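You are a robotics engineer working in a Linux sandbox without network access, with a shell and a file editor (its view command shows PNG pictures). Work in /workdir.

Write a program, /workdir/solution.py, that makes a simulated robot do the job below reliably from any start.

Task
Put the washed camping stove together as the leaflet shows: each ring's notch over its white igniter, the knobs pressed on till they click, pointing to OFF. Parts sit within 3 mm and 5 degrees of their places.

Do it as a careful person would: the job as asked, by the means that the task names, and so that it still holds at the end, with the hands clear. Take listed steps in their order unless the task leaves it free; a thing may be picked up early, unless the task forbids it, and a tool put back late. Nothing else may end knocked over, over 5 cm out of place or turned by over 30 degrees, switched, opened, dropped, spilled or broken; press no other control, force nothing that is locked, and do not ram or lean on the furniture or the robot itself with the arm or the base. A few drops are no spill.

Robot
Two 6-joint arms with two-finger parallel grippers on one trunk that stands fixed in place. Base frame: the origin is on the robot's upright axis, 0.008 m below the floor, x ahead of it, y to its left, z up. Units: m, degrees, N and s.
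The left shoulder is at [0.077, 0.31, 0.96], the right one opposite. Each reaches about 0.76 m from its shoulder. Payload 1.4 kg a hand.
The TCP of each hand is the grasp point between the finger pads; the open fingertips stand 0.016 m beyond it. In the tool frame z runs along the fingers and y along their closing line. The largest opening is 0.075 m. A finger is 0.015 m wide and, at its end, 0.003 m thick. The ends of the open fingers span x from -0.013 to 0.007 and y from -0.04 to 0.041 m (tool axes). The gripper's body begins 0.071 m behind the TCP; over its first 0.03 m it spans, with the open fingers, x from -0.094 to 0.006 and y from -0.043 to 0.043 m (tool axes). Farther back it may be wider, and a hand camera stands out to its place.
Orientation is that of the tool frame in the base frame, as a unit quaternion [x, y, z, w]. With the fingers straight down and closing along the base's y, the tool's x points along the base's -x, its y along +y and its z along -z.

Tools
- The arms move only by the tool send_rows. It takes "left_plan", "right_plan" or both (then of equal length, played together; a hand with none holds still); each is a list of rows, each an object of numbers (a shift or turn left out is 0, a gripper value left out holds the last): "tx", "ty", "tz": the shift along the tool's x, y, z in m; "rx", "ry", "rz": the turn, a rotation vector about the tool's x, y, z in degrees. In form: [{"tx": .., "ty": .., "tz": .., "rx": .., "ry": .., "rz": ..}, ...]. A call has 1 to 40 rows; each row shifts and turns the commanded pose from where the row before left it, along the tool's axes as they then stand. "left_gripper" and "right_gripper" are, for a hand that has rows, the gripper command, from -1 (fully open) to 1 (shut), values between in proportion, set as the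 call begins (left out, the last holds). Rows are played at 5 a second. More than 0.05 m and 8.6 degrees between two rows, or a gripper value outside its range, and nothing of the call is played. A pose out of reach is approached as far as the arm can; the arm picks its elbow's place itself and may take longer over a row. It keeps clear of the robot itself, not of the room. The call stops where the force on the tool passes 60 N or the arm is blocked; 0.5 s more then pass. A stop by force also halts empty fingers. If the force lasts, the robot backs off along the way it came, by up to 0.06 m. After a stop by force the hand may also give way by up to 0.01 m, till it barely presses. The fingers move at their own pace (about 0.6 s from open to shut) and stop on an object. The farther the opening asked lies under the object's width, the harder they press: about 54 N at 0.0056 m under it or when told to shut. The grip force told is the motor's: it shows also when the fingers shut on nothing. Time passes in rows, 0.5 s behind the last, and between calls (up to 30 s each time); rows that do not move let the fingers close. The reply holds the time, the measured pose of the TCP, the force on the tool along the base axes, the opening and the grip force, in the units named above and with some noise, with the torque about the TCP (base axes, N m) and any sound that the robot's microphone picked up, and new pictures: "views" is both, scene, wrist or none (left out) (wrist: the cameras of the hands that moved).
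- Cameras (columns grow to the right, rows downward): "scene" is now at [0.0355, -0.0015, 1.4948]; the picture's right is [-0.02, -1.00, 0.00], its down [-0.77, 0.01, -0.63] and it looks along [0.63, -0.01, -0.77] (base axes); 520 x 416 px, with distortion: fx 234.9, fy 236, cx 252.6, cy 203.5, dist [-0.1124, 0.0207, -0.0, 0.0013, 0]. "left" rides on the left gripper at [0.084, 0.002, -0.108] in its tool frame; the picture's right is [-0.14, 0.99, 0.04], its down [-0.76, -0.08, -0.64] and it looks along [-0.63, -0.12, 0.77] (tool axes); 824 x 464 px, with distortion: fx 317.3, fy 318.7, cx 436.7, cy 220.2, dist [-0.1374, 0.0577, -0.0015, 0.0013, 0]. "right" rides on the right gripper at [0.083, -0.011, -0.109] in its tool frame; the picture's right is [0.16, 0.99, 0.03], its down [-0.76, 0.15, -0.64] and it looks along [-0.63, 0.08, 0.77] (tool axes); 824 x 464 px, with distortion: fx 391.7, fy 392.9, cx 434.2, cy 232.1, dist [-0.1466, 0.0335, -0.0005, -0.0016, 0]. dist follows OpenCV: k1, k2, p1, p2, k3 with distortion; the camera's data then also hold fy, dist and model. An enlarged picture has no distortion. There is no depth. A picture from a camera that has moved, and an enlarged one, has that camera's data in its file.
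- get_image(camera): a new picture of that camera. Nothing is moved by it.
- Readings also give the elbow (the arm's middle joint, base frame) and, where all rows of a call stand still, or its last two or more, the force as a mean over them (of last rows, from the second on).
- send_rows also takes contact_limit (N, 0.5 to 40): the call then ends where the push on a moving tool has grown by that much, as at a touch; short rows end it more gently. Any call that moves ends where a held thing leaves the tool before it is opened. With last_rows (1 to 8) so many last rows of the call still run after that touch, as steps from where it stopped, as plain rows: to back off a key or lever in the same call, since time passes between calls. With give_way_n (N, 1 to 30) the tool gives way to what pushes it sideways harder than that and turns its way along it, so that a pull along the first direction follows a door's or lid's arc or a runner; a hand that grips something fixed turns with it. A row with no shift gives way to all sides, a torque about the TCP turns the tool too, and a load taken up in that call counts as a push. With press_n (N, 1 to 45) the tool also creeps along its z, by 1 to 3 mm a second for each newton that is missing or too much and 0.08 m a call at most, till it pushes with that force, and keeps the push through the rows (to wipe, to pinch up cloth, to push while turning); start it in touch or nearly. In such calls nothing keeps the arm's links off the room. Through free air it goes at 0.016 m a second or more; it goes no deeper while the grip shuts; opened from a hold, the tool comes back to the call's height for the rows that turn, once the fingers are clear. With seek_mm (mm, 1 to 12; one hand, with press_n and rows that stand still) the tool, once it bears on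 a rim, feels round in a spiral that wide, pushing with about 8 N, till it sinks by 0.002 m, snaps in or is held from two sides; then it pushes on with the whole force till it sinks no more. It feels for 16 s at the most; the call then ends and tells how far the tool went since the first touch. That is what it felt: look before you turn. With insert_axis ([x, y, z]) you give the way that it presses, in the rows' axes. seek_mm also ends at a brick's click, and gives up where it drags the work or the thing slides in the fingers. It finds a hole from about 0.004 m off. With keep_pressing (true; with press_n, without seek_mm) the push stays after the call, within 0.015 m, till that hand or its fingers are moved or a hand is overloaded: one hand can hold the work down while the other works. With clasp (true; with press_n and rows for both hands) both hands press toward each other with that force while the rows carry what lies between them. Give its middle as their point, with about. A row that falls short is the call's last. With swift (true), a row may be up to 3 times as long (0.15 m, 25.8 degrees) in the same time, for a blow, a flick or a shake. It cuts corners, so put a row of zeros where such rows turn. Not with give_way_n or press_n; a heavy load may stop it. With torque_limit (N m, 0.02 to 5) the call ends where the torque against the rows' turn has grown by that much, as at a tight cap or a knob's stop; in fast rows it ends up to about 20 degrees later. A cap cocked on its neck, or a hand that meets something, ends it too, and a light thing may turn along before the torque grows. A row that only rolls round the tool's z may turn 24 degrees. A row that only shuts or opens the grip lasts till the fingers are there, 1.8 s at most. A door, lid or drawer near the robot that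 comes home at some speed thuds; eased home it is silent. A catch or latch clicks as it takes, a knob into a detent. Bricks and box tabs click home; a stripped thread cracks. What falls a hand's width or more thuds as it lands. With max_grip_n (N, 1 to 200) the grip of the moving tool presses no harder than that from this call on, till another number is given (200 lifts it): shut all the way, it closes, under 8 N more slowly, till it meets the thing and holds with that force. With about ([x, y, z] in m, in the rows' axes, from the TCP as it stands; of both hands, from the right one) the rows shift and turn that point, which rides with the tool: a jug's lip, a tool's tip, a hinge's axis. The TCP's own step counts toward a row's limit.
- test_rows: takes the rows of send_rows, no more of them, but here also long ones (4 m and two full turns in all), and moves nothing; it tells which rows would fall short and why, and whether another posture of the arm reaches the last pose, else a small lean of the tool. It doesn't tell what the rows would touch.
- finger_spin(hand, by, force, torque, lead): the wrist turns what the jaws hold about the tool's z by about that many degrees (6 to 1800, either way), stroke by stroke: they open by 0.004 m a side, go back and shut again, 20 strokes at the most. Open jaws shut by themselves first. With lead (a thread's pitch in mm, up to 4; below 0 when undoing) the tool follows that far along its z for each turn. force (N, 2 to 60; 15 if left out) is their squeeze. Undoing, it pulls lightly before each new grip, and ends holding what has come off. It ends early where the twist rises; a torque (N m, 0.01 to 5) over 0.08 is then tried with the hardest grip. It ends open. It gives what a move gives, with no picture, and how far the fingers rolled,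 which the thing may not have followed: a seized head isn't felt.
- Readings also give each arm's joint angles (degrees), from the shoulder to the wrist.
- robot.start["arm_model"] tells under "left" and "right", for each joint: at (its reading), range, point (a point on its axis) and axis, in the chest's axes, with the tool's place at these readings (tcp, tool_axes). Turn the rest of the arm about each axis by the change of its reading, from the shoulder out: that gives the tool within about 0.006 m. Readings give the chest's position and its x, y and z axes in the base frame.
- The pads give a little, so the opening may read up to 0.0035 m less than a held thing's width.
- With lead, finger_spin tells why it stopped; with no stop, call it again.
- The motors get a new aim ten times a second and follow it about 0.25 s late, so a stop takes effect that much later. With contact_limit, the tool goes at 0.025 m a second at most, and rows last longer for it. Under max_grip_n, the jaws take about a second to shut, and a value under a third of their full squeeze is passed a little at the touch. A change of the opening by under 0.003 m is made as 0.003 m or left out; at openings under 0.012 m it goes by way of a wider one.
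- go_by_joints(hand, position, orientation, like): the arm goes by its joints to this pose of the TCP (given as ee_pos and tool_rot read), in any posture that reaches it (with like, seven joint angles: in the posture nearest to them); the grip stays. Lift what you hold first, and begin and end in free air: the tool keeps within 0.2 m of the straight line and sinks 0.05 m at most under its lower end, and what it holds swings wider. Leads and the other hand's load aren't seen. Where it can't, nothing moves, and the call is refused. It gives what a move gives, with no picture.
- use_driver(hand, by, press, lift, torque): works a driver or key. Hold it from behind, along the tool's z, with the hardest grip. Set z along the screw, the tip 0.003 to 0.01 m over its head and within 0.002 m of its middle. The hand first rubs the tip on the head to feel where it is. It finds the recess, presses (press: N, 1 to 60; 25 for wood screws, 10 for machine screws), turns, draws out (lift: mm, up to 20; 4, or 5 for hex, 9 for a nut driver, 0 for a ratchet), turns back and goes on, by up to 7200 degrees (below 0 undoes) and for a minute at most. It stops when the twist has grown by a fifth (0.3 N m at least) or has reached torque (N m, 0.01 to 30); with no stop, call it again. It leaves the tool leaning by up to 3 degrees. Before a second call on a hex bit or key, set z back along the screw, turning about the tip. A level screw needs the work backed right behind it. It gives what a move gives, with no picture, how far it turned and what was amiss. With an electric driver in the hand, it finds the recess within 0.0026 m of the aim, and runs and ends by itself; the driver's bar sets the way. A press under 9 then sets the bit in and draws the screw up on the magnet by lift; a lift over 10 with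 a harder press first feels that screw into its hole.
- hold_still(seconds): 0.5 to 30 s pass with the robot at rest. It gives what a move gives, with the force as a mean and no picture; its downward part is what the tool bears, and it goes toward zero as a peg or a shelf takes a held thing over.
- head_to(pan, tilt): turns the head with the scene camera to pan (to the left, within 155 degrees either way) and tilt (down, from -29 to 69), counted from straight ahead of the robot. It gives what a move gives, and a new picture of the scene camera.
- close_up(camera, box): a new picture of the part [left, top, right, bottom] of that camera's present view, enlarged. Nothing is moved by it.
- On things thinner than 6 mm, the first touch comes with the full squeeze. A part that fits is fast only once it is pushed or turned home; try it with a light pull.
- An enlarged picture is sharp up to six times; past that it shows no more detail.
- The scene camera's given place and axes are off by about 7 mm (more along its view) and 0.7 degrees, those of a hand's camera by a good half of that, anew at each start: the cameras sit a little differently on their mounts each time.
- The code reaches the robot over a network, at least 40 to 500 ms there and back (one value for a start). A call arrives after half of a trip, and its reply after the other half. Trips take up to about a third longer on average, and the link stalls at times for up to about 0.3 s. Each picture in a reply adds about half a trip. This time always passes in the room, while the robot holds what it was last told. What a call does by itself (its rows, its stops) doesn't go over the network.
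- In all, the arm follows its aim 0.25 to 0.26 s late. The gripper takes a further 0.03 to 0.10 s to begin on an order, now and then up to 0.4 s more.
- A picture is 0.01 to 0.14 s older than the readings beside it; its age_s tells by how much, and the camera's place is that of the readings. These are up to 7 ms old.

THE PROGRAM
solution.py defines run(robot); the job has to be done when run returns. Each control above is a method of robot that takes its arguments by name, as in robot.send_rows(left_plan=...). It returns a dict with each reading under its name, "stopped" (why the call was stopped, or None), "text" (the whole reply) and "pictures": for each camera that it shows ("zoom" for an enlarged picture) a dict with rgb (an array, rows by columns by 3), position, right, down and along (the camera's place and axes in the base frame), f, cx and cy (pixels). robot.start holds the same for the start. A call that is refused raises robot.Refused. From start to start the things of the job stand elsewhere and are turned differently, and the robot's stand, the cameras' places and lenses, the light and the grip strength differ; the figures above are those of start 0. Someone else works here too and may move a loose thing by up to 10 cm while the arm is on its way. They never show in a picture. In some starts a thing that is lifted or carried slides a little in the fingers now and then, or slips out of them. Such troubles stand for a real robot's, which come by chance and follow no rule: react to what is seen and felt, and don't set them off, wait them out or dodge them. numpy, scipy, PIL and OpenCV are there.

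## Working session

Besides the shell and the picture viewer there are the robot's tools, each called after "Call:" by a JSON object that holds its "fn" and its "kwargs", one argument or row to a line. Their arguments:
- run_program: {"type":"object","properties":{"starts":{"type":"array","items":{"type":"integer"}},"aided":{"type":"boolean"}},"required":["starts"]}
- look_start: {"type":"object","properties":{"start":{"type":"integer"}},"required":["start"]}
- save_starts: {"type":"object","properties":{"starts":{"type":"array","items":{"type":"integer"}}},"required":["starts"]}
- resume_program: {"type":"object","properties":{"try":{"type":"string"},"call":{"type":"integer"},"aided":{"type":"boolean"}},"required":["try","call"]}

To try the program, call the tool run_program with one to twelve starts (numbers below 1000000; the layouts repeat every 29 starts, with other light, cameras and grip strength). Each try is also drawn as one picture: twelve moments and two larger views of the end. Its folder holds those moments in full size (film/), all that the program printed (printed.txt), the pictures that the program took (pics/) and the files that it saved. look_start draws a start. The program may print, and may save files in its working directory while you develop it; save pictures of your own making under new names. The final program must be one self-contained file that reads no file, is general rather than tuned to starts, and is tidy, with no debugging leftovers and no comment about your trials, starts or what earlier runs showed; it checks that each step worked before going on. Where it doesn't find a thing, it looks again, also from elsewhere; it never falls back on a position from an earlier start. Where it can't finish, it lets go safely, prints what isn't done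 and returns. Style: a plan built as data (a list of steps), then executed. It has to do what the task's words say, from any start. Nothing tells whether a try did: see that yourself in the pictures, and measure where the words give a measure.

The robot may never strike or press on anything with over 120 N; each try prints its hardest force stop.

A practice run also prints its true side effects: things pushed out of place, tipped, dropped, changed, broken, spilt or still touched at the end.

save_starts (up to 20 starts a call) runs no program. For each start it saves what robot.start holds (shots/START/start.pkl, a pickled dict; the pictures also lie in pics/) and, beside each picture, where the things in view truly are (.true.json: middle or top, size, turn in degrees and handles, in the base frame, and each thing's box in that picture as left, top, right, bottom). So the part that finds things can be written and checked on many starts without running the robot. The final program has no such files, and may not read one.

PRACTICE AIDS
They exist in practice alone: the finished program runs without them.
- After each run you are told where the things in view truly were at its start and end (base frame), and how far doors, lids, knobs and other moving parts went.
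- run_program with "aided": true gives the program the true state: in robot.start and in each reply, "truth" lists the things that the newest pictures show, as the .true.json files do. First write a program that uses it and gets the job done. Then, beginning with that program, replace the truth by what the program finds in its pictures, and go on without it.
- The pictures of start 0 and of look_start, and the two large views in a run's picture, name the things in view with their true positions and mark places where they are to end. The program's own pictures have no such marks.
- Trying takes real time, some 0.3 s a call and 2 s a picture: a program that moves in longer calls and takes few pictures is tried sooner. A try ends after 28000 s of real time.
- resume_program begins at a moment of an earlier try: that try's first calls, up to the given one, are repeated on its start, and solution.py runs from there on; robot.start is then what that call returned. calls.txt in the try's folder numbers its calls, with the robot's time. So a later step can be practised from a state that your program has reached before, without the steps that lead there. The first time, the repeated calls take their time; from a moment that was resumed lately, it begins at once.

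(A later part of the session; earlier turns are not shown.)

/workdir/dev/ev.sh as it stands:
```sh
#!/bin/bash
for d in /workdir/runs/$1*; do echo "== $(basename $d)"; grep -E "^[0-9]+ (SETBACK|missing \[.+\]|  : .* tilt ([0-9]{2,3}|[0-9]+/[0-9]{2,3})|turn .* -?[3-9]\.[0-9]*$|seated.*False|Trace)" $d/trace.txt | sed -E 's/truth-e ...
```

Call:
{"fn": "run_program", "kwargs": {
  "starts": [119,121,125,142,174,117,122,126,133,137,120,148],
  "aided": true
}}

```text
start 119: the program ran to its end; ended at 1130 s after 918 calls; force stops 0; side effects: none; picture: runs/058_start119/film.png
truly, at the start (base frame, m): medium burner ring middle [0.496, 0.154, 0.744], turned -15.0 degrees; medium burner cap middle [0.449, 0.216, 0.737], turned 50.0 degrees; pan support middle [0.459, 0.54, 0.755], turned -141.0 degrees; small burner ring middle [0.67, -0.283, 0.744], turned 129.0 degrees; small burner cap middle [0.514, 0.049, 0.737], turned -139.0 degrees; pan support middle [0.659, 0.593, 0.755], turned -80.0 degrees; large burner ring middle [0.535, -0.146, 0.744], turned -57.0 degrees; large burner cap middle [0.494, -0.033, 0.737], turned -71.0 degrees; pan support middle [0.738, -0.108, 0.755], turned 65.0 degrees; stove knob middle [0.442, 0.322, 0.744], turned -29.0 degrees; stove knob middle [0.628, -0.219, 0.744], turned 53.0 degrees; stove knob middle [0.46, 0.062, 0.744], turned 136.0 degrees
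truly, at the end (base frame, m): medium burner ring middle [0.649, 0.372, 0.801], turned -83.0 degrees; medium burner cap middle [0.649, 0.372, 0.814], turned 12.0 degrees; pan support middle [0.67, 0.21, 0.81], turned -173.0 degrees; small burner ring middle [0.67, 0.21, 0.801], turned -80.0 degrees; small burner cap middle [0.669, 0.21, 0.814], turned -123.0 degrees; pan support middle [0.649, 0.371, 0.81], turned -83.0 degrees; large burner ring middle [0.691, 0.048, 0.801], turned -82.0 degrees; large burner cap middle [0.691, 0.048, 0.814], turned -80.0 degrees; pan support middle [0.691, 0.047, 0.81], turned 8.0 degrees; stove knob middle [0.524, 0.355, 0.808], turned -83.0 degrees; stove knob middle [0.566, 0.031, 0.808], turned -83.0 degrees; stove knob middle [0.545, 0.193, 0.808], turned -83.0 degrees
The stove is put together.
cpu 59

start 121: the program ran to its end; ended at 1726 s after 1191 calls; force stops 0; side effects: none; picture: runs/058_start121/film.png
truly, at the start (base frame, m): medium burner ring middle [0.535, -0.291, 0.754], turned 179.0 degrees; medium burner cap middle [0.352, 0.496, 0.746], turned -176.0 degrees; pan support middle [0.5, 0.655, 0.764], turned 12.0 degrees; small burner ring middle [0.405, 0.064, 0.754], turned -39.0 degrees; small burner cap middle [0.41, -0.002, 0.746], turned 77.0 degrees; pan support middle [0.663, 0.691, 0.764], turned -166.0 degrees; large burner ring middle [0.462, -0.155, 0.754], turned 1.0 degrees; large burner cap middle [0.411, 0.179, 0.746], turned 142.0 degrees; pan support middle [0.709, -0.172, 0.764], turned -6.0 degrees; stove knob middle [0.514, 0.525, 0.754], turned -23.0 degrees; stove knob middle [0.368, 0.391, 0.754], turned -2.0 degrees; stove knob middle [0.446,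 -0.067, 0.754], turned -168.0 degrees; camping stove middle [0.596, 0.221, 0.781], turned -76.0 degrees
truly, at the end (base frame, m): medium burner ring middle [0.581, 0.389, 0.812], turned -76.0 degrees; medium burner cap middle [0.581, 0.389, 0.825], turned -131.0 degrees; pan support middle [0.58, 0.39, 0.821], turned 14.0 degrees; small burner ring middle [0.621, 0.227, 0.812], turned -76.0 degrees; small burner cap middle [0.622, 0.227, 0.825], turned 76.0 degrees; pan support middle [0.622, 0.226, 0.821], turned -166.0 degrees; large burner ring middle [0.66, 0.064, 0.812], turned -79.0 degrees; large burner cap middle [0.659, 0.064, 0.825], turned 80.0 degrees; pan support middle [0.732, -0.143, 0.764], turned 6.0 degrees; stove knob middle [0.514, 0.525, 0.754], turned -23.0 degrees; stove knob middle [0.368, 0.391, 0.754], turned -2.0 degrees; stove knob middle [0.446, -0.067, 0.754], turned -168.0 degrees
Not done: set the pan supports into the wells; press the knobs on, pointing to OFF
cpu 117

start 125: the program ran to its end; ended at 1128 s after 743 calls; force stops 0; side effects: none; picture: runs/058_start125/film.png
truly, at the start (base frame, m): medium burner ring middle [0.503, -0.19, 0.75], turned 76.0 degrees; medium burner cap middle [0.364, 0.411, 0.742], turned 4.0 degrees; pan support middle [0.372, 0.567, 0.761], turned -100.0 degrees; small burner ring middle [0.356, 0.168, 0.75], turned 1.0 degrees; small burner cap middle [0.345, 0.057, 0.742], turned -85.0 degrees; pan support middle [0.563, 0.546, 0.761], turned -6.0 degrees; large burner ring middle [0.391, -0.294, 0.75], turned 80.0 degrees; large burner cap middle [0.36, -0.079, 0.742], turned -40.0 degrees; pan support middle [0.702, -0.235, 0.761], turned 4.0 degrees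; stove knob middle [0.335, 0.274, 0.75], turned -77.0 degrees; stove knob middle [0.408, -0.368, 0.75], turned -147.0 degrees; stove knob middle [0.567, -0.276, 0.75], turned 141.0 degrees; camping stove middle [0.57, 0.141, 0.777], turned -85.0 degrees
truly, at the end (base frame, m): medium burner ring middle [0.58, 0.309, 0.808], turned -85.0 degrees; medium burner cap middle [0.579, 0.309, 0.821], turned 54.0 degrees; pan support middle [0.581, 0.31, 0.817], turned -175.0 degrees; small burner ring middle [0.595, 0.143, 0.808], turned -85.0 degrees; small burner cap middle [0.594, 0.143, 0.821], turned 10.0 degrees; pan support middle [0.595, 0.143, 0.817], turned 5.0 degrees; large burner ring middle [0.609, -0.023, 0.808], turned -86.0 degrees; large burner cap middle [0.608, -0.023, 0.821], turned 10.0 degrees; pan support middle [0.609, -0.022, 0.817], turned 5.0 degrees; stove knob middle [0.452, 0.299, 0.815], turned -85.0 degrees; stove knob middle [0.481, -0.034, 0.815], turned -84.0 degrees; stove knob middle [0.466, 0.132, 0.815], turned -85.0 degrees
The stove is put together.
cpu 49

start 142: the program ran to its end; ended at 1175 s after 912 calls; force stops 0; side effects: none; picture: runs/058_start142/film.png
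truly, at the start (base frame, m): medium burner ring middle [0.421, 0.028, 0.744], turned 84.0 degrees; medium burner cap middle [0.582, -0.278, 0.737], turned 3.0 degrees; pan support middle [0.412, 0.574, 0.754], turned 164.0 degrees; small burner ring middle [0.441, -0.036, 0.744], turned 79.0 degrees; small burner cap middle [0.405, 0.325, 0.737], turned -161.0 degrees; pan support middle [0.641, 0.615, 0.754], turned -14.0 degrees; large burner ring middle [0.458, -0.171, 0.744], turned 75.0 degrees; large burner cap middle [0.429, 0.119, 0.737], turned -91.0 degrees; pan support middle [0.763, -0.123, 0.754], turned 106.0 degrees; stove knob middle [0.409, 0.38, 0.744], turned -117.0 degrees; stove knob middle [0.447, 0.227, 0.744], turned 169.0 degrees; stove knob middle [0.569, -0.154, 0.744], turned 88.0 degrees; camping stove middle [0.63, 0.214, 0.769], turned -85.0 degrees
truly, at the end (base frame, m): medium burner ring middle [0.638, 0.371, 0.798], turned -84.0 degrees; medium burner cap middle [0.638, 0.371, 0.81], turned 84.0 degrees; pan support middle [0.653, 0.217, 0.806], turned -175.0 degrees; small burner ring middle [0.652, 0.217, 0.798], turned -85.0 degrees; small burner cap middle [0.652, 0.217, 0.81], turned 115.0 degrees; pan support middle [0.639, 0.371, 0.806], turned 5.0 degrees; large burner ring middle [0.667, 0.062, 0.798], turned -83.0 degrees; large burner cap middle [0.668, 0.062, 0.81], turned -145.0 degrees; pan support middle [0.667, 0.062, 0.806], turned 95.0 degrees; stove knob middle [0.519, 0.359, 0.805], turned -85.0 degrees; stove knob middle [0.533, 0.205, 0.805], turned -85.0 degrees; stove knob middle [0.548, 0.051, 0.805], turned -85.0 degrees
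The stove is put together.
cpu 71

start 174: the program ran to its end; ended at 1209 s after 985 calls; force stops 0; side effects: none; picture: runs/058_start174/film.png
truly, at the start (base frame, m): medium burner ring middle [0.492, 0.27, 0.76], turned -93.0 degrees; medium burner cap middle [0.449, 0.019, 0.753], turned -111.0 degrees; pan support middle [0.608, 0.555, 0.769], turned -28.0 degrees; small burner ring middle [0.549, -0.299, 0.76], turned -165.0 degrees; small burner cap middle [0.405, -0.358, 0.753], turned 18.0 degrees; pan support middle [0.744, 0.464, 0.769], turned 139.0 degrees; large burner ring middle [0.487, -0.423, 0.76], turned 15.0 degrees; large burner cap middle [0.452, 0.11, 0.753], turned -72.0 degrees; pan support middle [0.696, -0.331, 0.769], turned 121.0 degrees; stove knob middle [0.492, 0.177, 0.76], turned 113.0 degrees; stove knob middle [0.391, -0.196, 0.76], turned -54.0 degrees; stove knob middle [0.42, -0.095, 0.76], turned -20.0 degrees; camping stove middle [0.653, 0.065, 0.784], turned -98.0 degrees
truly, at the end (base frame, m): medium burner ring middle [0.696, 0.21, 0.812], turned -98.0 degrees; medium burner cap middle [0.696, 0.21, 0.823], turned -120.0 degrees; pan support middle [0.697, 0.211, 0.82], turned -98.0 degrees; small burner ring middle [0.676, 0.062, 0.812], turned -98.0 degrees; small burner cap middle [0.676, 0.062, 0.823], turned -65.0 degrees; pan support middle [0.676, 0.062, 0.82], turned 82.0 degrees; large burner ring middle [0.654, -0.087, 0.812], turned -98.0 degrees; large burner cap middle [0.654, -0.087, 0.823], turned -82.0 degrees; pan support middle [0.655, -0.087, 0.82], turned 82.0 degrees; stove knob middle [0.581, 0.226, 0.818], turned -98.0 degrees; stove knob middle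 [0.54, -0.07, 0.818], turned -98.0 degrees; stove knob middle [0.561, 0.078, 0.818], turned -99.0 degrees
The stove is put together.
cpu 103

start 117: the program ran to its end; ended at 1052 s after 811 calls; force stops 0; side effects: none; picture: runs/058_start117/film.png
truly, at the start (base frame, m): medium burner ring middle [0.354, -0.348, 0.753], turned 162.0 degrees; medium burner cap middle [0.458, 0.187, 0.746], turned 78.0 degrees; pan support middle [0.596, 0.345, 0.763], turned 107.0 degrees; small burner ring middle [0.473, 0.428, 0.753], turned 25.0 degrees; small burner cap middle [0.422, -0.095, 0.746], turned -74.0 degrees; pan support middle [0.798, 0.283, 0.763], turned 94.0 degrees; large burner ring middle [0.355, -0.263, 0.753], turned 169.0 degrees; large burner cap middle [0.542, -0.463, 0.746], turned -27.0 degrees; pan support middle [0.677, -0.412, 0.763], turned 172.0 degrees; stove knob middle [0.423, 0.133, 0.753], turned -176.0 degrees; stove knob middle [0.449, -0.323, 0.753], turned -75.0 degrees; stove knob middle [0.414, 0.048, 0.753], turned 91.0 degrees; camping stove middle [0.615, -0.021, 0.778], turned -101.0 degrees
truly, at the end (base frame, m): medium burner ring middle [0.668, 0.126, 0.806], turned -101.0 degrees; medium burner cap middle [0.667, 0.126, 0.818], turned 5.0 degrees; pan support middle [0.668, 0.126, 0.814], turned 79.0 degrees; small burner ring middle [0.638, -0.025, 0.806], turned -101.0 degrees; small burner cap middle [0.638, -0.024, 0.818], turned -25.0 degrees; pan support middle [0.638, -0.026, 0.814], turned 79.0 degrees; large burner ring middle [0.607, -0.177, 0.806], turned -102.0 degrees; large burner cap middle [0.607, -0.177, 0.818], turned 23.0 degrees; pan support middle [0.608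, -0.177, 0.814], turned 169.0 degrees; stove knob middle [0.55, 0.149, 0.813], turned -102.0 degrees; stove knob middle [0.49, -0.154, 0.813], turned -101.0 degrees; stove knob middle [0.52, -0.002, 0.813], turned -102.0 degrees
The stove is put together.
cpu 50

start 122: the program ran to its end; ended at 1112 s after 806 calls; force stops 0; side effects: none; picture: runs/058_start122/film.png
truly, at the start (base frame, m): medium burner ring middle [0.499, -0.262, 0.744], turned -81.0 degrees; medium burner cap middle [0.425, -0.378, 0.736], turned -94.0 degrees; pan support middle [0.524, 0.483, 0.754], turned -157.0 degrees; small burner ring middle [0.41, -0.138, 0.744], turned 130.0 degrees; small burner cap middle [0.39, 0.023, 0.736], turned 71.0 degrees; pan support middle [0.784, 0.384, 0.754], turned -102.0 degrees; large burner ring middle [0.395, -0.295, 0.744], turned 0.0 degrees; large burner cap middle [0.431, 0.27, 0.736], turned -15.0 degrees; pan support middle [0.744, -0.294, 0.754], turned 8.0 degrees; stove knob middle [0.438, 0.334, 0.744], turned -29.0 degrees; stove knob middle [0.453, 0.197, 0.744], turned -163.0 degrees; stove knob middle [0.335, -0.398, 0.744], turned 133.0 degrees; camping stove middle [0.62, 0.063, 0.77], turned -100.0 degrees
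truly, at the end (base frame, m): medium burner ring middle [0.672, 0.218, 0.8], turned -100.0 degrees; medium burner cap middle [0.672, 0.218, 0.812], turned 47.0 degrees; pan support middle [0.671, 0.217, 0.808], turned 170.0 degrees; small burner ring middle [0.643, 0.058, 0.8], turned -100.0 degrees; small burner cap middle [0.642, 0.058, 0.812], turned 32.0 degrees; pan support middle [0.644, 0.058, 0.808], turned -100.0 degrees; large burner ring middle [0.616, -0.1, 0.8], turned -100.0 degrees; large burner cap middle [0.615, -0.099, 0.812], turned -58.0 degrees; pan support middle [0.744, -0.294, 0.754], turned 8.0 degrees; stove knob middle [0.438, 0.334, 0.744], turned -29.0 degrees; stove knob middle [0.453, 0.197, 0.744], turned -163.0 degrees; stove knob middle [0.335, -0.398, 0.744], turned 133.0 degrees
Not done: set the pan supports into the wells; press the knobs on, pointing to OFF
cpu 72

start 126: the program ran to its end; ended at 891 s after 803 calls; force stops 0; side effects: none; picture: runs/058_start126/film.png
truly, at the start (base frame, m): medium burner ring middle [0.495, -0.082, 0.748], turned -131.0 degrees; medium burner cap middle [0.339, 0.215, 0.741], turned -85.0 degrees; pan support middle [0.33, 0.616, 0.758], turned 146.0 degrees; small burner ring middle [0.409, 0.051, 0.748], turned 2.0 degrees; small burner cap middle [0.423, -0.027, 0.741], turned -6.0 degrees; pan support middle [0.544, 0.631, 0.758], turned -87.0 degrees; large burner ring middle [0.283, 0.465, 0.748], turned 89.0 degrees; large burner cap middle [0.331, 0.38, 0.741], turned 9.0 degrees; pan support middle [0.742, -0.056, 0.758], turned 62.0 degrees; stove knob middle [0.619, -0.191, 0.748], turned 58.0 degrees; stove knob middle [0.338, 0.278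, 0.748], turned -137.0 degrees; stove knob middle [0.629, 0.008, 0.748], turned 45.0 degrees; camping stove middle [0.554, 0.297, 0.772], turned -79.0 degrees
truly, at the end (base frame, m): medium burner ring middle [0.546, 0.449, 0.8], turned -79.0 degrees; medium burner cap middle [0.545, 0.449, 0.812], turned -133.0 degrees; pan support middle [0.545, 0.449, 0.808], turned 101.0 degrees; small burner ring middle [0.576, 0.302, 0.8], turned -79.0 degrees; small burner cap middle [0.575, 0.302, 0.812], turned 21.0 degrees; pan support middle [0.576, 0.302, 0.808], turned -79.0 degrees; large burner ring middle [0.606, 0.154, 0.8], turned -78.0 degrees; large burner cap middle [0.607, 0.154, 0.812], turned 51.0 degrees; pan support middle [0.605, 0.154, 0.808], turned -169.0 degrees; stove knob middle [0.492, 0.131, 0.806], turned -79.0 degrees; stove knob middle [0.432, 0.425, 0.806], turned -79.0 degrees; stove knob middle [0.462, 0.278, 0.806], turned -78.0 degrees
The stove is put together.
cpu 60

start 133: the program ran to its end; ended at 1381 s after 988 calls; force stops 0; side effects: none; picture: runs/058_start133/film.png
truly, at the start (base frame, m): medium burner ring middle [0.6, -0.283, 0.761], turned -89.0 degrees; medium burner cap middle [0.442, -0.065, 0.754], turned -120.0 degrees; pan support middle [0.398, 0.511, 0.77], turned -39.0 degrees; small burner ring middle [0.373, 0.352, 0.761], turned 95.0 degrees; small burner cap middle [0.544, -0.199, 0.754], turned -28.0 degrees; pan support middle [0.689, 0.501, 0.77], turned 15.0 degrees; large burner ring middle [0.419, 0.026, 0.761], turned -158.0 degrees; large burner cap middle [0.405, 0.263, 0.754], turned 24.0 degrees; pan support middle [0.761, -0.16, 0.77], turned 59.0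 degrees; stove knob middle [0.45, -0.319, 0.761], turned 143.0 degrees; stove knob middle [0.419, 0.1, 0.761], turned -65.0 degrees; stove knob middle [0.405, 0.165, 0.761], turned -102.0 degrees; camping stove middle [0.596, 0.157, 0.784], turned -84.0 degrees
truly, at the end (base frame, m): medium burner ring middle [0.603, 0.303, 0.811], turned -85.0 degrees; medium burner cap middle [0.604, 0.302, 0.822], turned -100.0 degrees; pan support middle [0.602, 0.303, 0.819], turned -84.0 degrees; small burner ring middle [0.617, 0.158, 0.811], turned -84.0 degrees; small burner cap middle [0.617, 0.158, 0.822], turned 37.0 degrees; pan support middle [0.618, 0.158, 0.819], turned 6.0 degrees; large burner ring middle [0.632, 0.014, 0.811], turned -83.0 degrees; large burner cap middle [0.633, 0.013, 0.822], turned -61.0 degrees; pan support middle [0.632, 0.014, 0.819], turned 96.0 degrees; stove knob middle [0.52, 0.003, 0.817], turned -85.0 degrees; stove knob middle [0.491, 0.292, 0.817], turned -84.0 degrees; stove knob middle [0.505, 0.147, 0.817], turned -84.0 degrees
The stove is put together.
cpu 70

start 137: the program ran to its end; ended at 1099 s after 953 calls; force stops 0; side effects: none; picture: runs/058_start137/film.png
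truly, at the start (base frame, m): medium burner ring middle [0.546, -0.283, 0.746], turned -63.0 degrees; medium burner cap middle [0.488, 0.142, 0.738], turned 80.0 degrees; pan support middle [0.589, 0.425, 0.756], turned 106.0 degrees; small burner ring middle [0.46, -0.36, 0.746], turned 149.0 degrees; small burner cap middle [0.493, -0.209, 0.738], turned 11.0 degrees; pan support middle [0.802, 0.351, 0.756], turned 1.0 degrees; large burner ring middle [0.495, 0.267, 0.746], turned 143.0 degrees; large burner cap middle [0.468, -0.034, 0.738], turned -96.0 degrees; pan support middle [0.707, -0.465, 0.756], turned 0.0 degrees; stove knob middle [0.513, 0.079, 0.746], turned 114.0 degrees; stove knob middle [0.503, -0.103, 0.746], turned 155.0 degrees
truly, at the end (base frame, m): medium burner ring middle [0.692, 0.184, 0.803], turned -96.0 degrees; medium burner cap middle [0.692, 0.184, 0.815], turned 103.0 degrees; pan support middle [0.692, 0.184, 0.811], turned 84.0 degrees; small burner ring middle [0.675, 0.022, 0.803], turned -96.0 degrees; small burner cap middle [0.675, 0.022, 0.815], turned 24.0 degrees; pan support middle [0.676, 0.021, 0.811], turned -6.0 degrees; large burner ring middle [0.658, -0.141, 0.803], turned -96.0 degrees; large burner cap middle [0.658, -0.141, 0.815], turned -58.0 degrees; pan support middle [0.659, -0.14, 0.811], turned -7.0 degrees; stove knob middle [0.567, 0.197, 0.809], turned -96.0 degrees; stove knob middle [0.533, -0.127, 0.809], turned -96.0 degrees; stove knob middle [0.55, 0.035, 0.809], turned -96.0 degrees
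The stove is put together.
cpu 63

start 120: the program ran to its end; ended at 850 s after 775 calls; force stops 0; side effects: none; picture: runs/058_start120/film.png
truly, at the start (base frame, m): medium burner ring middle [0.334, -0.265, 0.754], turned 37.0 degrees; medium burner cap middle [0.51, 0.167, 0.747], turned 154.0 degrees; pan support middle [0.56, 0.371, 0.764], turned -86.0 degrees; small burner ring middle [0.541, -0.566, 0.754], turned 174.0 degrees; small burner cap middle [0.395, -0.367, 0.747], turned -106.0 degrees; pan support middle [0.727, 0.28, 0.764], turned -175.0 degrees; large burner ring middle [0.41, -0.57, 0.754], turned -110.0 degrees; large burner cap middle [0.448, 0.023, 0.747], turned -166.0 degrees; pan support middle [0.547, -0.441, 0.764], turned 171.0 degrees; stove knob middle [0.586, 0.202, 0.754], turned -48.0 degrees; stove knob middle [0.515, 0.225, 0.754], turned -34.0 degrees; stove knob middle [0.392, -0.19, 0.754], turned -18.0 degrees
truly, at the end (base frame, m): medium burner cap middle [0.678, 0.049, 0.819], turned 96.0 degrees; pan support middle [0.677, 0.05, 0.815], turned -103.0 degrees; small burner ring middle [0.641, -0.1, 0.807], turned -106.0 degrees; small burner cap middle [0.64, -0.1, 0.819], turned -14.0 degrees; pan support middle [0.641, -0.099, 0.815], turned 166.0 degrees; large burner ring middle [0.606, -0.248, 0.807], turned -104.0 degrees; large burner cap middle [0.606, -0.248, 0.819], turned 165.0 degrees; pan support middle [0.605, -0.248, 0.815], turned 166.0 degrees; stove knob middle [0.526, -0.072, 0.813], turned -104.0 degrees; stove knob middle [0.562, 0.077, 0.813], turned -104.0 degrees; stove knob middle [0.49, -0.22, 0.813], turned -104.0 degrees
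The stove is put together.
cpu 50

start 148: the program ran to its end; ended at 1217 s after 975 calls; force stops 0; side effects: none; picture: runs/058_start148/film.png
truly, at the start (base frame, m): medium burner ring middle [0.496, 0.154, 0.744], turned -15.0 degrees; medium burner cap middle [0.449, 0.216, 0.737], turned 50.0 degrees; pan support middle [0.459, 0.54, 0.755], turned -141.0 degrees; small burner ring middle [0.67, -0.283, 0.744], turned 129.0 degrees; small burner cap middle [0.514, 0.049, 0.737], turned -139.0 degrees; pan support middle [0.659, 0.593, 0.755], turned -80.0 degrees; large burner ring middle [0.535, -0.146, 0.744], turned -57.0 degrees; large burner cap middle [0.494, -0.033, 0.737], turned -71.0 degrees; pan support middle [0.738, -0.108, 0.755], turned 65.0 degrees; stove knob middle [0.442, 0.322, 0.744], turned -29.0 degrees; stove knob middle [0.628, -0.219, 0.744], turned 53.0 degrees; stove knob middle [0.46, 0.062, 0.744], turned 136.0 degrees
truly, at the end (base frame, m): medium burner ring middle [0.651, 0.37, 0.801], turned -83.0 degrees; medium burner cap middle [0.65, 0.37, 0.814], turned 11.0 degrees; pan support middle [0.67, 0.209, 0.81], turned -173.0 degrees; small burner ring middle [0.671, 0.209, 0.801], turned -83.0 degrees; small burner cap middle [0.671, 0.209, 0.814], turned -123.0 degrees; pan support middle [0.652, 0.371, 0.81], turned -83.0 degrees; large burner ring middle [0.692, 0.047, 0.801], turned -83.0 degrees; large burner cap middle [0.692, 0.047, 0.814], turned -82.0 degrees; pan support middle [0.692, 0.046, 0.81], turned 98.0 degrees; stove knob middle [0.526, 0.355, 0.808], turned -83.0 degrees; stove knob middle [0.566, 0.031, 0.808], turned -83.0 degrees; stove knob middle [0.546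, 0.193, 0.808], turned -84.0 degrees
The stove is put together.
cpu 67
```

```bash
cd /workdir && dev/ev.sh 058 130 16
```

```text
== 058_start117
87 the medium ring is not where it was
346 the left arm : the held thing left the tool
375 the right arm : the held thing left the tool
== 058_start119
354 the large cap has slid too far in the fingers
607 the fingers have not closed squarely on the support
== 058_start120
565 turn small ring -3.537
== 058_start121
463 the left arm : the held thing left the tool
589 the right hand's camera does not make out the stove
686 the right hand's camera does not make out the stove
735 the right hand's camera does not make out the stove
1085 the right arm : the held thing left the tool
== 058_start122
149 the left arm : the held thing left the tool
242 seated medium ring (0.7 0.8 0.1 -0.0 -0.0 6.0) False
537 the support is not where it was
553 the support is not where it was
649 the support is not where it was
== 058_start125
== 058_start126
106 the small ring is not where it was
388 the left arm : the held thing left the tool
== 058_start133
566 the left arm : the held thing left the tool
735 the left arm : the held thing left the tool
749 : knob [0.43 0.19 0.77] [ 0.2 0.9 -0.8] tilt 130/130.5
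== 058_start137
174 the fingers don't get down to the large ring
== 058_start142
176 the small ring is not where it was
== 058_start148
392 the large cap has slid too far in the fingers
498 the large cap has slid too far in the fingers
666 the fingers have not closed squarely on the support
699 the support has slid too far in the fingers
== 058_start174
194 the right arm : the held thing left the tool
210 : small ring [ 0.53 -0.26 0.76] [ 2.8 -1.8 -2.8] tilt 48/53.9
226 the right arm : the held thing left the tool
242 : small ring [ 0.54 -0.28 0.76] [ 1.6 -1.4 -3. ] tilt 48/50.9
298 the left arm : the held thing left the tool
381 the right arm : the held thing left the tool
```

```bash
cd /workdir && cat dev/sg.sh; for s in 121 122; do echo == $s; grep -E "^[0-9]+ (leg|SETBACK|margin|seated)" runs/058_start$s/trace.txt | awk '/support/{f=1} f' | cut -c1-170 | head -60; done
```

```text
#!/bin/bash
# sg.sh run from to [exclude regex] [width]
awk -v a=$2 -v b=$3 '$1>=a && $1<=b' /workdir/runs/$1/trace.txt | grep -vE "${4:-  [.:] |still|surprise|down|follow|missing \[\]}" | cut -c1-${5:-140}
== 121
450 leg support 0 left lean 27 w 8.1 open 20 head -0 from [0.5  0.66] to [0.58 0.39] last True
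463 SETBACK the left arm stopped in row 5 (left hand): the held thing left the tool; the commanded pose is now the measured one
476 margin 0.003
476 leg support 1 left lean 50 w 8.1 open 20 head -0 from [0.67 0.7 ] to [0.67 0.65] last False
512 margin 0.003
512 leg support 1 left lean 50 w 8.1 open 20 head -0 from [0.67 0.65] to [0.62 0.23] last True
556 seated support (1.7 -0.7 0.1 0.0 0.0 -0.1) True
564 margin 0.003
564 leg support 2 right lean 55 w 8.1 open 20 head -0 from [ 0.72 -0.17] to [0.67 0.07] last True
589 SETBACK the right hand's camera does not make out the stove
610 margin 0.003
610 leg support 0 left lean 27 w 8.1 open 20 head -0 from [0.5  0.66] to [0.58 0.39] last True
650 seated support (0.3 -0.5 0.3 -0.1 -0.1 -0.2) True
658 margin 0.003
658 leg support 2 right lean 50 w 8.1 open 20 head -0 from [ 0.72 -0.17] to [0.67 0.07] last True
686 SETBACK the right hand's camera does not make out the stove
705 margin 0.003
705 leg support 2 right lean 50 w 8.1 open 20 head -0 from [ 0.72 -0.17] to [0.67 0.07] last True
735 SETBACK the right hand's camera does not make out the stove
754 margin 0.003
754 leg support 2 right lean 50 w 8.1 open 20 head -0 from [ 0.72 -0.16] to [0.67 0.07] last True
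780 SETBACK the right hand's camera does not make out the stove
801 margin 0.003
801 leg support 2 right lean 50 w 8.1 open 20 head -0 from [ 0.73 -0.16] to [0.67 0.07] last True
824 SETBACK the right hand's camera does not make out the stove
845 margin 0.003
845 leg support 2 right lean 50 w 8.1 open 20 head -0 from [ 0.73 -0.16] to [0.67 0.07] last True
870 SETBACK the right hand's camera does not make out the stove
891 margin 0.003
891 leg support 2 right lean 50 w 8.1 open 20 head -0 from [ 0.73 -0.16] to [0.67 0.07] last True
913 SETBACK the right hand's camera does not make out the stove
934 margin 0.003
934 leg support 2 right lean 55 w 8.1 open 20 head -0 from [ 0.73 -0.15] to [0.67 0.07] last True
959 SETBACK the right hand's camera does not make out the stove
980 margin 0.003
980 leg support 2 right lean 50 w 8.1 open 20 head -0 from [ 0.73 -0.15] to [0.67 0.07] last True
1002 SETBACK the right hand's camera does not make out the stove
1024 margin 0.003
1024 leg support 2 right lean 55 w 8.1 open 20 head -0 from [ 0.73 -0.15] to [0.67 0.07] last True
1050 SETBACK the right hand's camera does not make out the stove
1070 margin 0.003
1070 leg support 2 right lean 55 w 8.1 open 20 head -0 from [ 0.74 -0.15] to [0.67 0.07] last True
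1085 SETBACK the right arm stopped in row 6 (right hand): the held thing left the tool; the commanded pose is now the measured one
1098 margin 0.003
1098 leg support 2 right lean 50 w 8.1 open 20 head -0 from [ 0.73 -0.14] to [0.67 0.07] last True
1122 SETBACK the right hand's camera does not make out the stove
1143 margin 0.003
1143 leg support 2 right lean 55 w 8.1 open 20 head -0 from [ 0.74 -0.14] to [0.67 0.07] last True
1169 SETBACK the right hand's camera does not make out the stove
== 122
535 leg support 0 left lean 34 w 7.8 open 20 head -0 from [0.53 0.48] to [0.68 0.21] last True
537 SETBACK the support is not where it was
550 margin 0.003
550 leg support 2 right lean 45 w 7.8 open 20 head -0 from [ 0.75 -0.3 ] to [ 0.62 -0.11] last True
553 SETBACK the support is not where it was
561 margin 0.003
561 leg support 1 left lean 60 w 7.8 open 20 head -0 from [0.79 0.38] to [0.65 0.05] last True
599 seated support (1.1 -0.8 0.2 -0.0 -0.2 -0.1) True
607 margin 0.003
607 leg support 0 left lean 34 w 7.8 open 20 head -0 from [0.57 0.52] to [0.68 0.21] last True
638 seated support (0.9 -0.9 -0.1 -0.1 -0.1 -0.1) True
646 margin 0.003
646 leg support 2 right lean 45 w 7.8 open 20 head -0 from [ 0.75 -0.3 ] to [ 0.62 -0.11] last True
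649 SETBACK the support is not where it was
658 margin 0.003
658 leg support 2 right lean 45 w 7.8 open 20 head -0 from [ 0.75 -0.3 ] to [ 0.62 -0.11] last True
661 SETBACK the support is not where it was
670 margin 0.003
670 leg support 2 right lean 45 w 7.8 open 20 head -0 from [ 0.75 -0.3 ] to [ 0.62 -0.11] last True
674 SETBACK the support is not where it was
683 margin 0.003
683 leg support 2 right lean 45 w 7.8 open 20 head -0 from [ 0.75 -0.3 ] to [ 0.62 -0.11] last True
687 SETBACK the support is not where it was
696 margin 0.003
696 leg support 2 right lean 45 w 7.8 open 20 head -0 from [ 0.75 -0.3 ] to [ 0.62 -0.11] last True
700 SETBACK the support is not where it was
709 margin 0.003
709 leg support 2 right lean 45 w 7.8 open 20 head -0 from [ 0.75 -0.3 ] to [ 0.62 -0.11] last True
713 SETBACK the support is not where it was
722 margin 0.003
722 leg support 2 right lean 50 w 7.8 open 20 head -0 from [ 0.75 -0.3 ] to [ 0.62 -0.11] last True
728 SETBACK the support is not where it was
737 margin 0.003
737 leg support 2 right lean 45 w 7.8 open 20 head -0 from [ 0.75 -0.3 ] to [ 0.62 -0.11] last True
742 SETBACK the support is not where it was
751 margin 0.003
751 leg support 2 right lean 45 w 7.8 open 20 head -0 from [ 0.75 -0.3 ] to [ 0.62 -0.11] last True
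755 SETBACK the support is not where it was
764 margin 0.003
764 leg support 2 right lean 45 w 7.8 open 20 head -0 from [ 0.75 -0.3 ] to [ 0.62 -0.11] last True
769 SETBACK the support is not where it was
778 margin 0.003
778 leg support 2 right lean 45 w 7.8 open 20 head -0 from [ 0.75 -0.3 ] to [ 0.62 -0.11] last True
782 SETBACK the support is not where it was
791 margin 0.003
791 leg support 2 right lean 50 w 7.8 open 20 head -0 from [ 0.75 -0.3 ] to [ 0.62 -0.11] last True
797 SETBACK the support is not where it was
```

```bash
cd /workdir && dev/sg.sh 058_start121 564 590 "still|surprise|follow" 170; echo; dev/sg.sh 058_start121 658 686 "  [.:] |still|surprise|follow" 170; echo; grep -E "stove R" runs/058_start121/trace.txt | awk '$1<564' | tail -22; ls runs/058_start121/o5[6-9]*
```

```text
564   : support [ 0.72 -0.17  0.74] None truth-est [-1.5  0.5 -1. ] yaw 0.2 tilt 0/0.2
564   : support [0.62 0.23 0.8 ] 1 truth-est [ 2.3 -0.9 -1. ] yaw 0.0 tilt 0/0.0
564   : small cap [0.62 0.23 0.82] 1 truth-est [ 2.3  0.1 -1.4] yaw 0.0 tilt 0/0.0
564   : medium cap [0.58 0.39 0.82] 0 truth-est [ 1.8 -0.3 -1.4] yaw 0.0 tilt 0/0.0
564   : large cap [0.67 0.07 0.82] 2 truth-est [-0.2  0.5 -1.4] yaw 0.0 tilt 0/0.0
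564   : knob [ 0.45 -0.06  0.74] None truth-est [-0.8 -0.2  0.2] yaw 0.4 tilt 0/0.1
564   : knob [0.37 0.4  0.74] None truth-est [-0.  -1.1  0.2] yaw -1.1 tilt 0/0.1
564   : knob [0.52 0.53 0.74] None truth-est [-0.9 -1.5  0.2] yaw -0.0 tilt 0/0.2
564   : small ring [0.62 0.23 0.8 ] 1 truth-est [ 1.3  0.1 -1.3] yaw 0.0 tilt 0/0.0
564   : medium ring [0.58 0.39 0.8 ] 0 truth-est [ 1.8 -0.3 -1.3] yaw 0.0 tilt 0/0.0
564   : large ring [0.67 0.07 0.8 ] 2 truth-est [-0.2  0.5 -1.3] yaw -3.0 tilt 0/0.0
564   : support [0.5  0.66 0.74] None truth-est [-0.9 -1.5 -0.2] yaw 0.2 tilt 0/0.2
564 missing []
564 margin 0.003
564 leg support 2 right lean 55 w 8.1 open 20 head -0 from [ 0.72 -0.17] to [0.67 0.07] last True
565   . R 36 lag (1.2 -5.8 -3.8 -0.5 0.1 -0.6) F [-2. -0. -0.] w 0.02 {'right_gripper': 0.463974364029493}  
566 stove R [sh 0.96 q 0.86 n 19] (-5.8 -11.2 5.2 0.2 1.6 0.9)
566 spot support [sh 0.89 q 0.85 n 120] moved (2.3 0.6 3.0 -0.0 -0.2 0.1) truth-est [-3.7 -0.1 -4. ] yaw 0.1 tilt 0/0.4
567   . R 7 lag (-0.6 -5.7 -6.9 -0.6 0.6 -0.6) F [3. 1. 0.] w 0.02   
568 spot support [sh 0.90 q 0.84 n 112] moved (-0.4 -0.5 -1.2 -0.1 0.1 -0.0) truth-est [-3.3  0.3 -2.8] yaw 0.1 tilt 0/0.3
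569   . R 2 lag (0.6 -7.9 -6.0 -0.6 0.5 -0.8) F [0. 0. 1.] w 0.02   
570   . R 1 lag (2.5 -10.2 -2.6 -0.4 0.1 -0.9) F [-2. -1.  0.] w 0.02   
571   . R 1 lag (2.5 -9.1 -1.0 -0.2 -0.2 -0.8) F [-2.  0. -0.] w 0.02   
572   . R 2 lag (1.4 -9.2 -6.0 -0.4 0.4 -0.7) F [-0.  1.  0.] w 0.02   
572 down (1.7 -1.0 11.4 -0.0 -0.3 -0.3) 0.006022
573   . R 2 lag (1.5 -8.8 -5.9 -0.4 0.3 -0.9) F [ 0. -0.  0.] w 0.02   
573 down (0.1 -1.3 1.3 0.0 -0.3 -0.2) 0.005922
574   . R 1 lag (1.8 -7.6 -5.9 -0.4 0.2 -1.0) F [-0.  0. -0.] w 0.02   
574 down (-0.3 -1.3 -0.7 -0.0 -0.2 -0.1) 0.005922
575   . R 1 lag (1.7 -7.9 -6.2 -0.4 0.4 -0.7) F [ 0. -1.  1.] w 0.0084 {'right_gripper': 1.0}  
575 width 0.0084 0.008101
576   . R 8 lag (22.6 -0.4 47.9 2.1 -7.6 -1.0) F [-0.  0. -5.] w 0.0084   
577   . R 4 lag (23.2 -0.7 51.6 2.2 -8.3 -1.1) F [-1. -0. -5.] w 0.0084   
578   . R 2 lag (23.6 -1.0 51.6 2.2 -8.5 -1.2) F [ 0. -0. -5.] w 0.0084   
579 hold support [sh 0.83 q 0.78 n 114] moved (-0.1 -0.1 0.1 -0.1 0.1 -0.4) truth-est [-1.8  0.7 -3.7] yaw -0.0 tilt 0/0.2
579 rose 0.02781
580   . R 19 lag (19.1 3.9 44.2 4.5 -6.5 -1.2) F [ 1.  0. -3.] w 0.0084   
581 stove R [sh 0.00 q 0.00 n 0] (0.0 -0.0 -0.0 0.0 -0.0 0.0)
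581 hold support [sh 0.75 q 0.69 n 103] moved (-0.0 -0.0 -0.0 -0.0 0.0 -0.1) truth-est [-4.4 -0.5 -4.4] yaw -0.6 tilt 1/1.0
582   . R 2 lag (21.1 2.0 45.4 4.3 -6.6 -1.5) F [-5. -4. -4.] w 0.0084   
583   . R 2 lag (20.5 0.1 41.9 3.9 -6.4 -1.6) F [ 4.  3. -4.] w 0.0084   
584   . R 2 lag (19.7 1.0 40.6 3.8 -6.4 -1.6) F [ 3.  1. -4.] w 0.0084   
585   . R 2 lag (20.2 1.7 41.8 3.9 -6.4 -1.5) F [ 1. -0. -3.] w 0.0084   
586   . R 2 lag (19.8 3.2 40.8 3.9 -6.3 -1.2) F [ 1. -0. -4.] w 0.0084   
587   . R 1 lag (18.8 5.7 40.7 4.1 -6.1 -0.8) F [ 4.  3. -4.] w 0.0084   
588   . R 1 lag (19.6 5.1 41.8 4.2 -6.1 -0.9) F [-0. -0. -4.] w 0.0084   
589 stove R [sh 0.82 q 0.67 n 25] (-6.6 -1.6 -2.0 0.1 0.3 -0.4)
589 hold support [sh 0.68 q 0.60 n 83] moved (0.0 -0.0 0.0 -0.0 -0.0 -0.0) truth-est [-4.2 -1.2 -4. ] yaw -0.2 tilt 0/0.1
589 SETBACK the right hand's camera does not make out the stove
590   . R 6 lag (18.8 5.9 53.3 4.8 -7.0 -0.8) F [ 0.  0. -4.] w 0.0084   

658 missing []
658 margin 0.003
658 leg support 2 right lean 50 w 8.1 open 20 head -0 from [ 0.72 -0.17] to [0.67 0.07] last True
660 stove R [sh 1.00 q 0.85 n 21] (-5.5 -9.8 2.8 0.3 0.9 0.9)
660 spot support [sh 0.95 q 0.88 n 141] moved (1.6 0.5 3.1 -0.0 -0.2 0.1) truth-est [-3.   0.3 -3.8] yaw 0.2 tilt 0/0.4
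662 spot support [sh 0.93 q 0.88 n 136] moved (0.8 0.2 -0.5 -0.1 0.0 0.1) truth-est [-3.9 -0.  -3.3] yaw 0.1 tilt 0/0.4
665 down (0.9 -0.6 8.5 -0.4 -0.2 0.2) 0.007251
666 down (1.1 -1.4 -0.7 -0.3 -0.2 0.3) 0.006589
671 width 0.0084 0.008101
675 hold support [sh 0.84 q 0.80 n 131] moved (0.7 -0.1 0.3 -0.1 -0.1 -0.3) truth-est [-2.7 -0.2 -3.9] yaw -0.1 tilt 0/0.4
675 rose 0.02727
677 stove R [sh 0.36 q 0.23 n 12] (6.4 -2.3 -2.9 1.7 1.2 -0.2)
677 hold support [sh 0.76 q 0.70 n 119] moved (0.0 0.0 -0.0 -0.0 0.0 -0.1) truth-est [-7.4 -2.5 -5.3] yaw -0.5 tilt 1/0.6
686 stove R [sh 0.36 q 0.26 n 19] (1.9 12.8 -5.1 -0.7 -1.5 -0.8)
686 hold support [sh 0.76 q 0.71 n 108] moved (0.0 -0.1 -0.1 -0.1 0.0 0.0) truth-est [-7.2 -2.1 -5.4] yaw 0.2 tilt 0/0.5
686 SETBACK the right hand's camera does not make out the stove

27 stove R [sh 0.97 q 0.88 n 186] (17.0 -12.9 -21.1 -6.1 2.6 0.2)
29 stove R [sh 0.97 q 0.87 n 292] (-0.8 -0.3 -1.9 0.4 1.4 -0.1)
31 stove R [sh 0.97 q 0.87 n 301] (1.1 -0.7 0.6 -0.3 -0.1 0.2)
33 stove R [sh 0.91 q 0.81 n 277] (0.4 0.6 -0.7 0.1 -0.0 0.0)
35 stove R [sh 0.96 q 0.87 n 300] (0.3 -0.8 0.7 -0.1 0.0 0.0)
37 stove R [sh 0.96 q 0.87 n 300] (-0.0 0.0 0.1 -0.1 0.0 0.1)
101 stove R [sh 0.00 q 0.00 n 0] (0.0 -0.0 -0.0 -0.0 0.0 0.0)
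104 stove R [sh 0.00 q 0.00 n 0] (0.0 -0.0 -0.0 0.0 0.0 0.0)
113 stove R [sh 0.00 q 0.00 n 0] (0.0 -0.0 -0.0 -0.0 0.0 0.0)
116 stove R [sh 1.00 q 0.83 n 8] (-7.5 -1.6 2.0 0.5 0.3 1.4)
126 stove R [sh 1.00 q 0.85 n 6] (-8.2 -1.8 2.2 0.7 0.4 1.5)
182 stove R [sh 0.88 q 0.72 n 89] (-3.0 -1.7 1.1 -0.0 0.2 -0.4)
185 stove R [sh 0.85 q 0.70 n 86] (-2.3 -2.2 1.1 -0.1 0.2 -0.2)
195 stove R [sh 0.86 q 0.68 n 106] (-0.3 -1.5 0.3 -0.0 0.1 -0.1)
198 stove R [sh 0.89 q 0.77 n 59] (0.2 -0.6 0.5 0.1 -0.0 0.1)
210 stove R [sh 0.81 q 0.71 n 38] (-0.7 -0.3 0.5 0.0 0.1 0.2)
runs/058_start121/o566_spot.jpg
runs/058_start121/o568_spot.jpg
runs/058_start121/o579_hold.jpg
runs/058_start121/o581_hold.jpg
runs/058_start121/o581_stove.jpg
runs/058_start121/o589_hold.jpg
```

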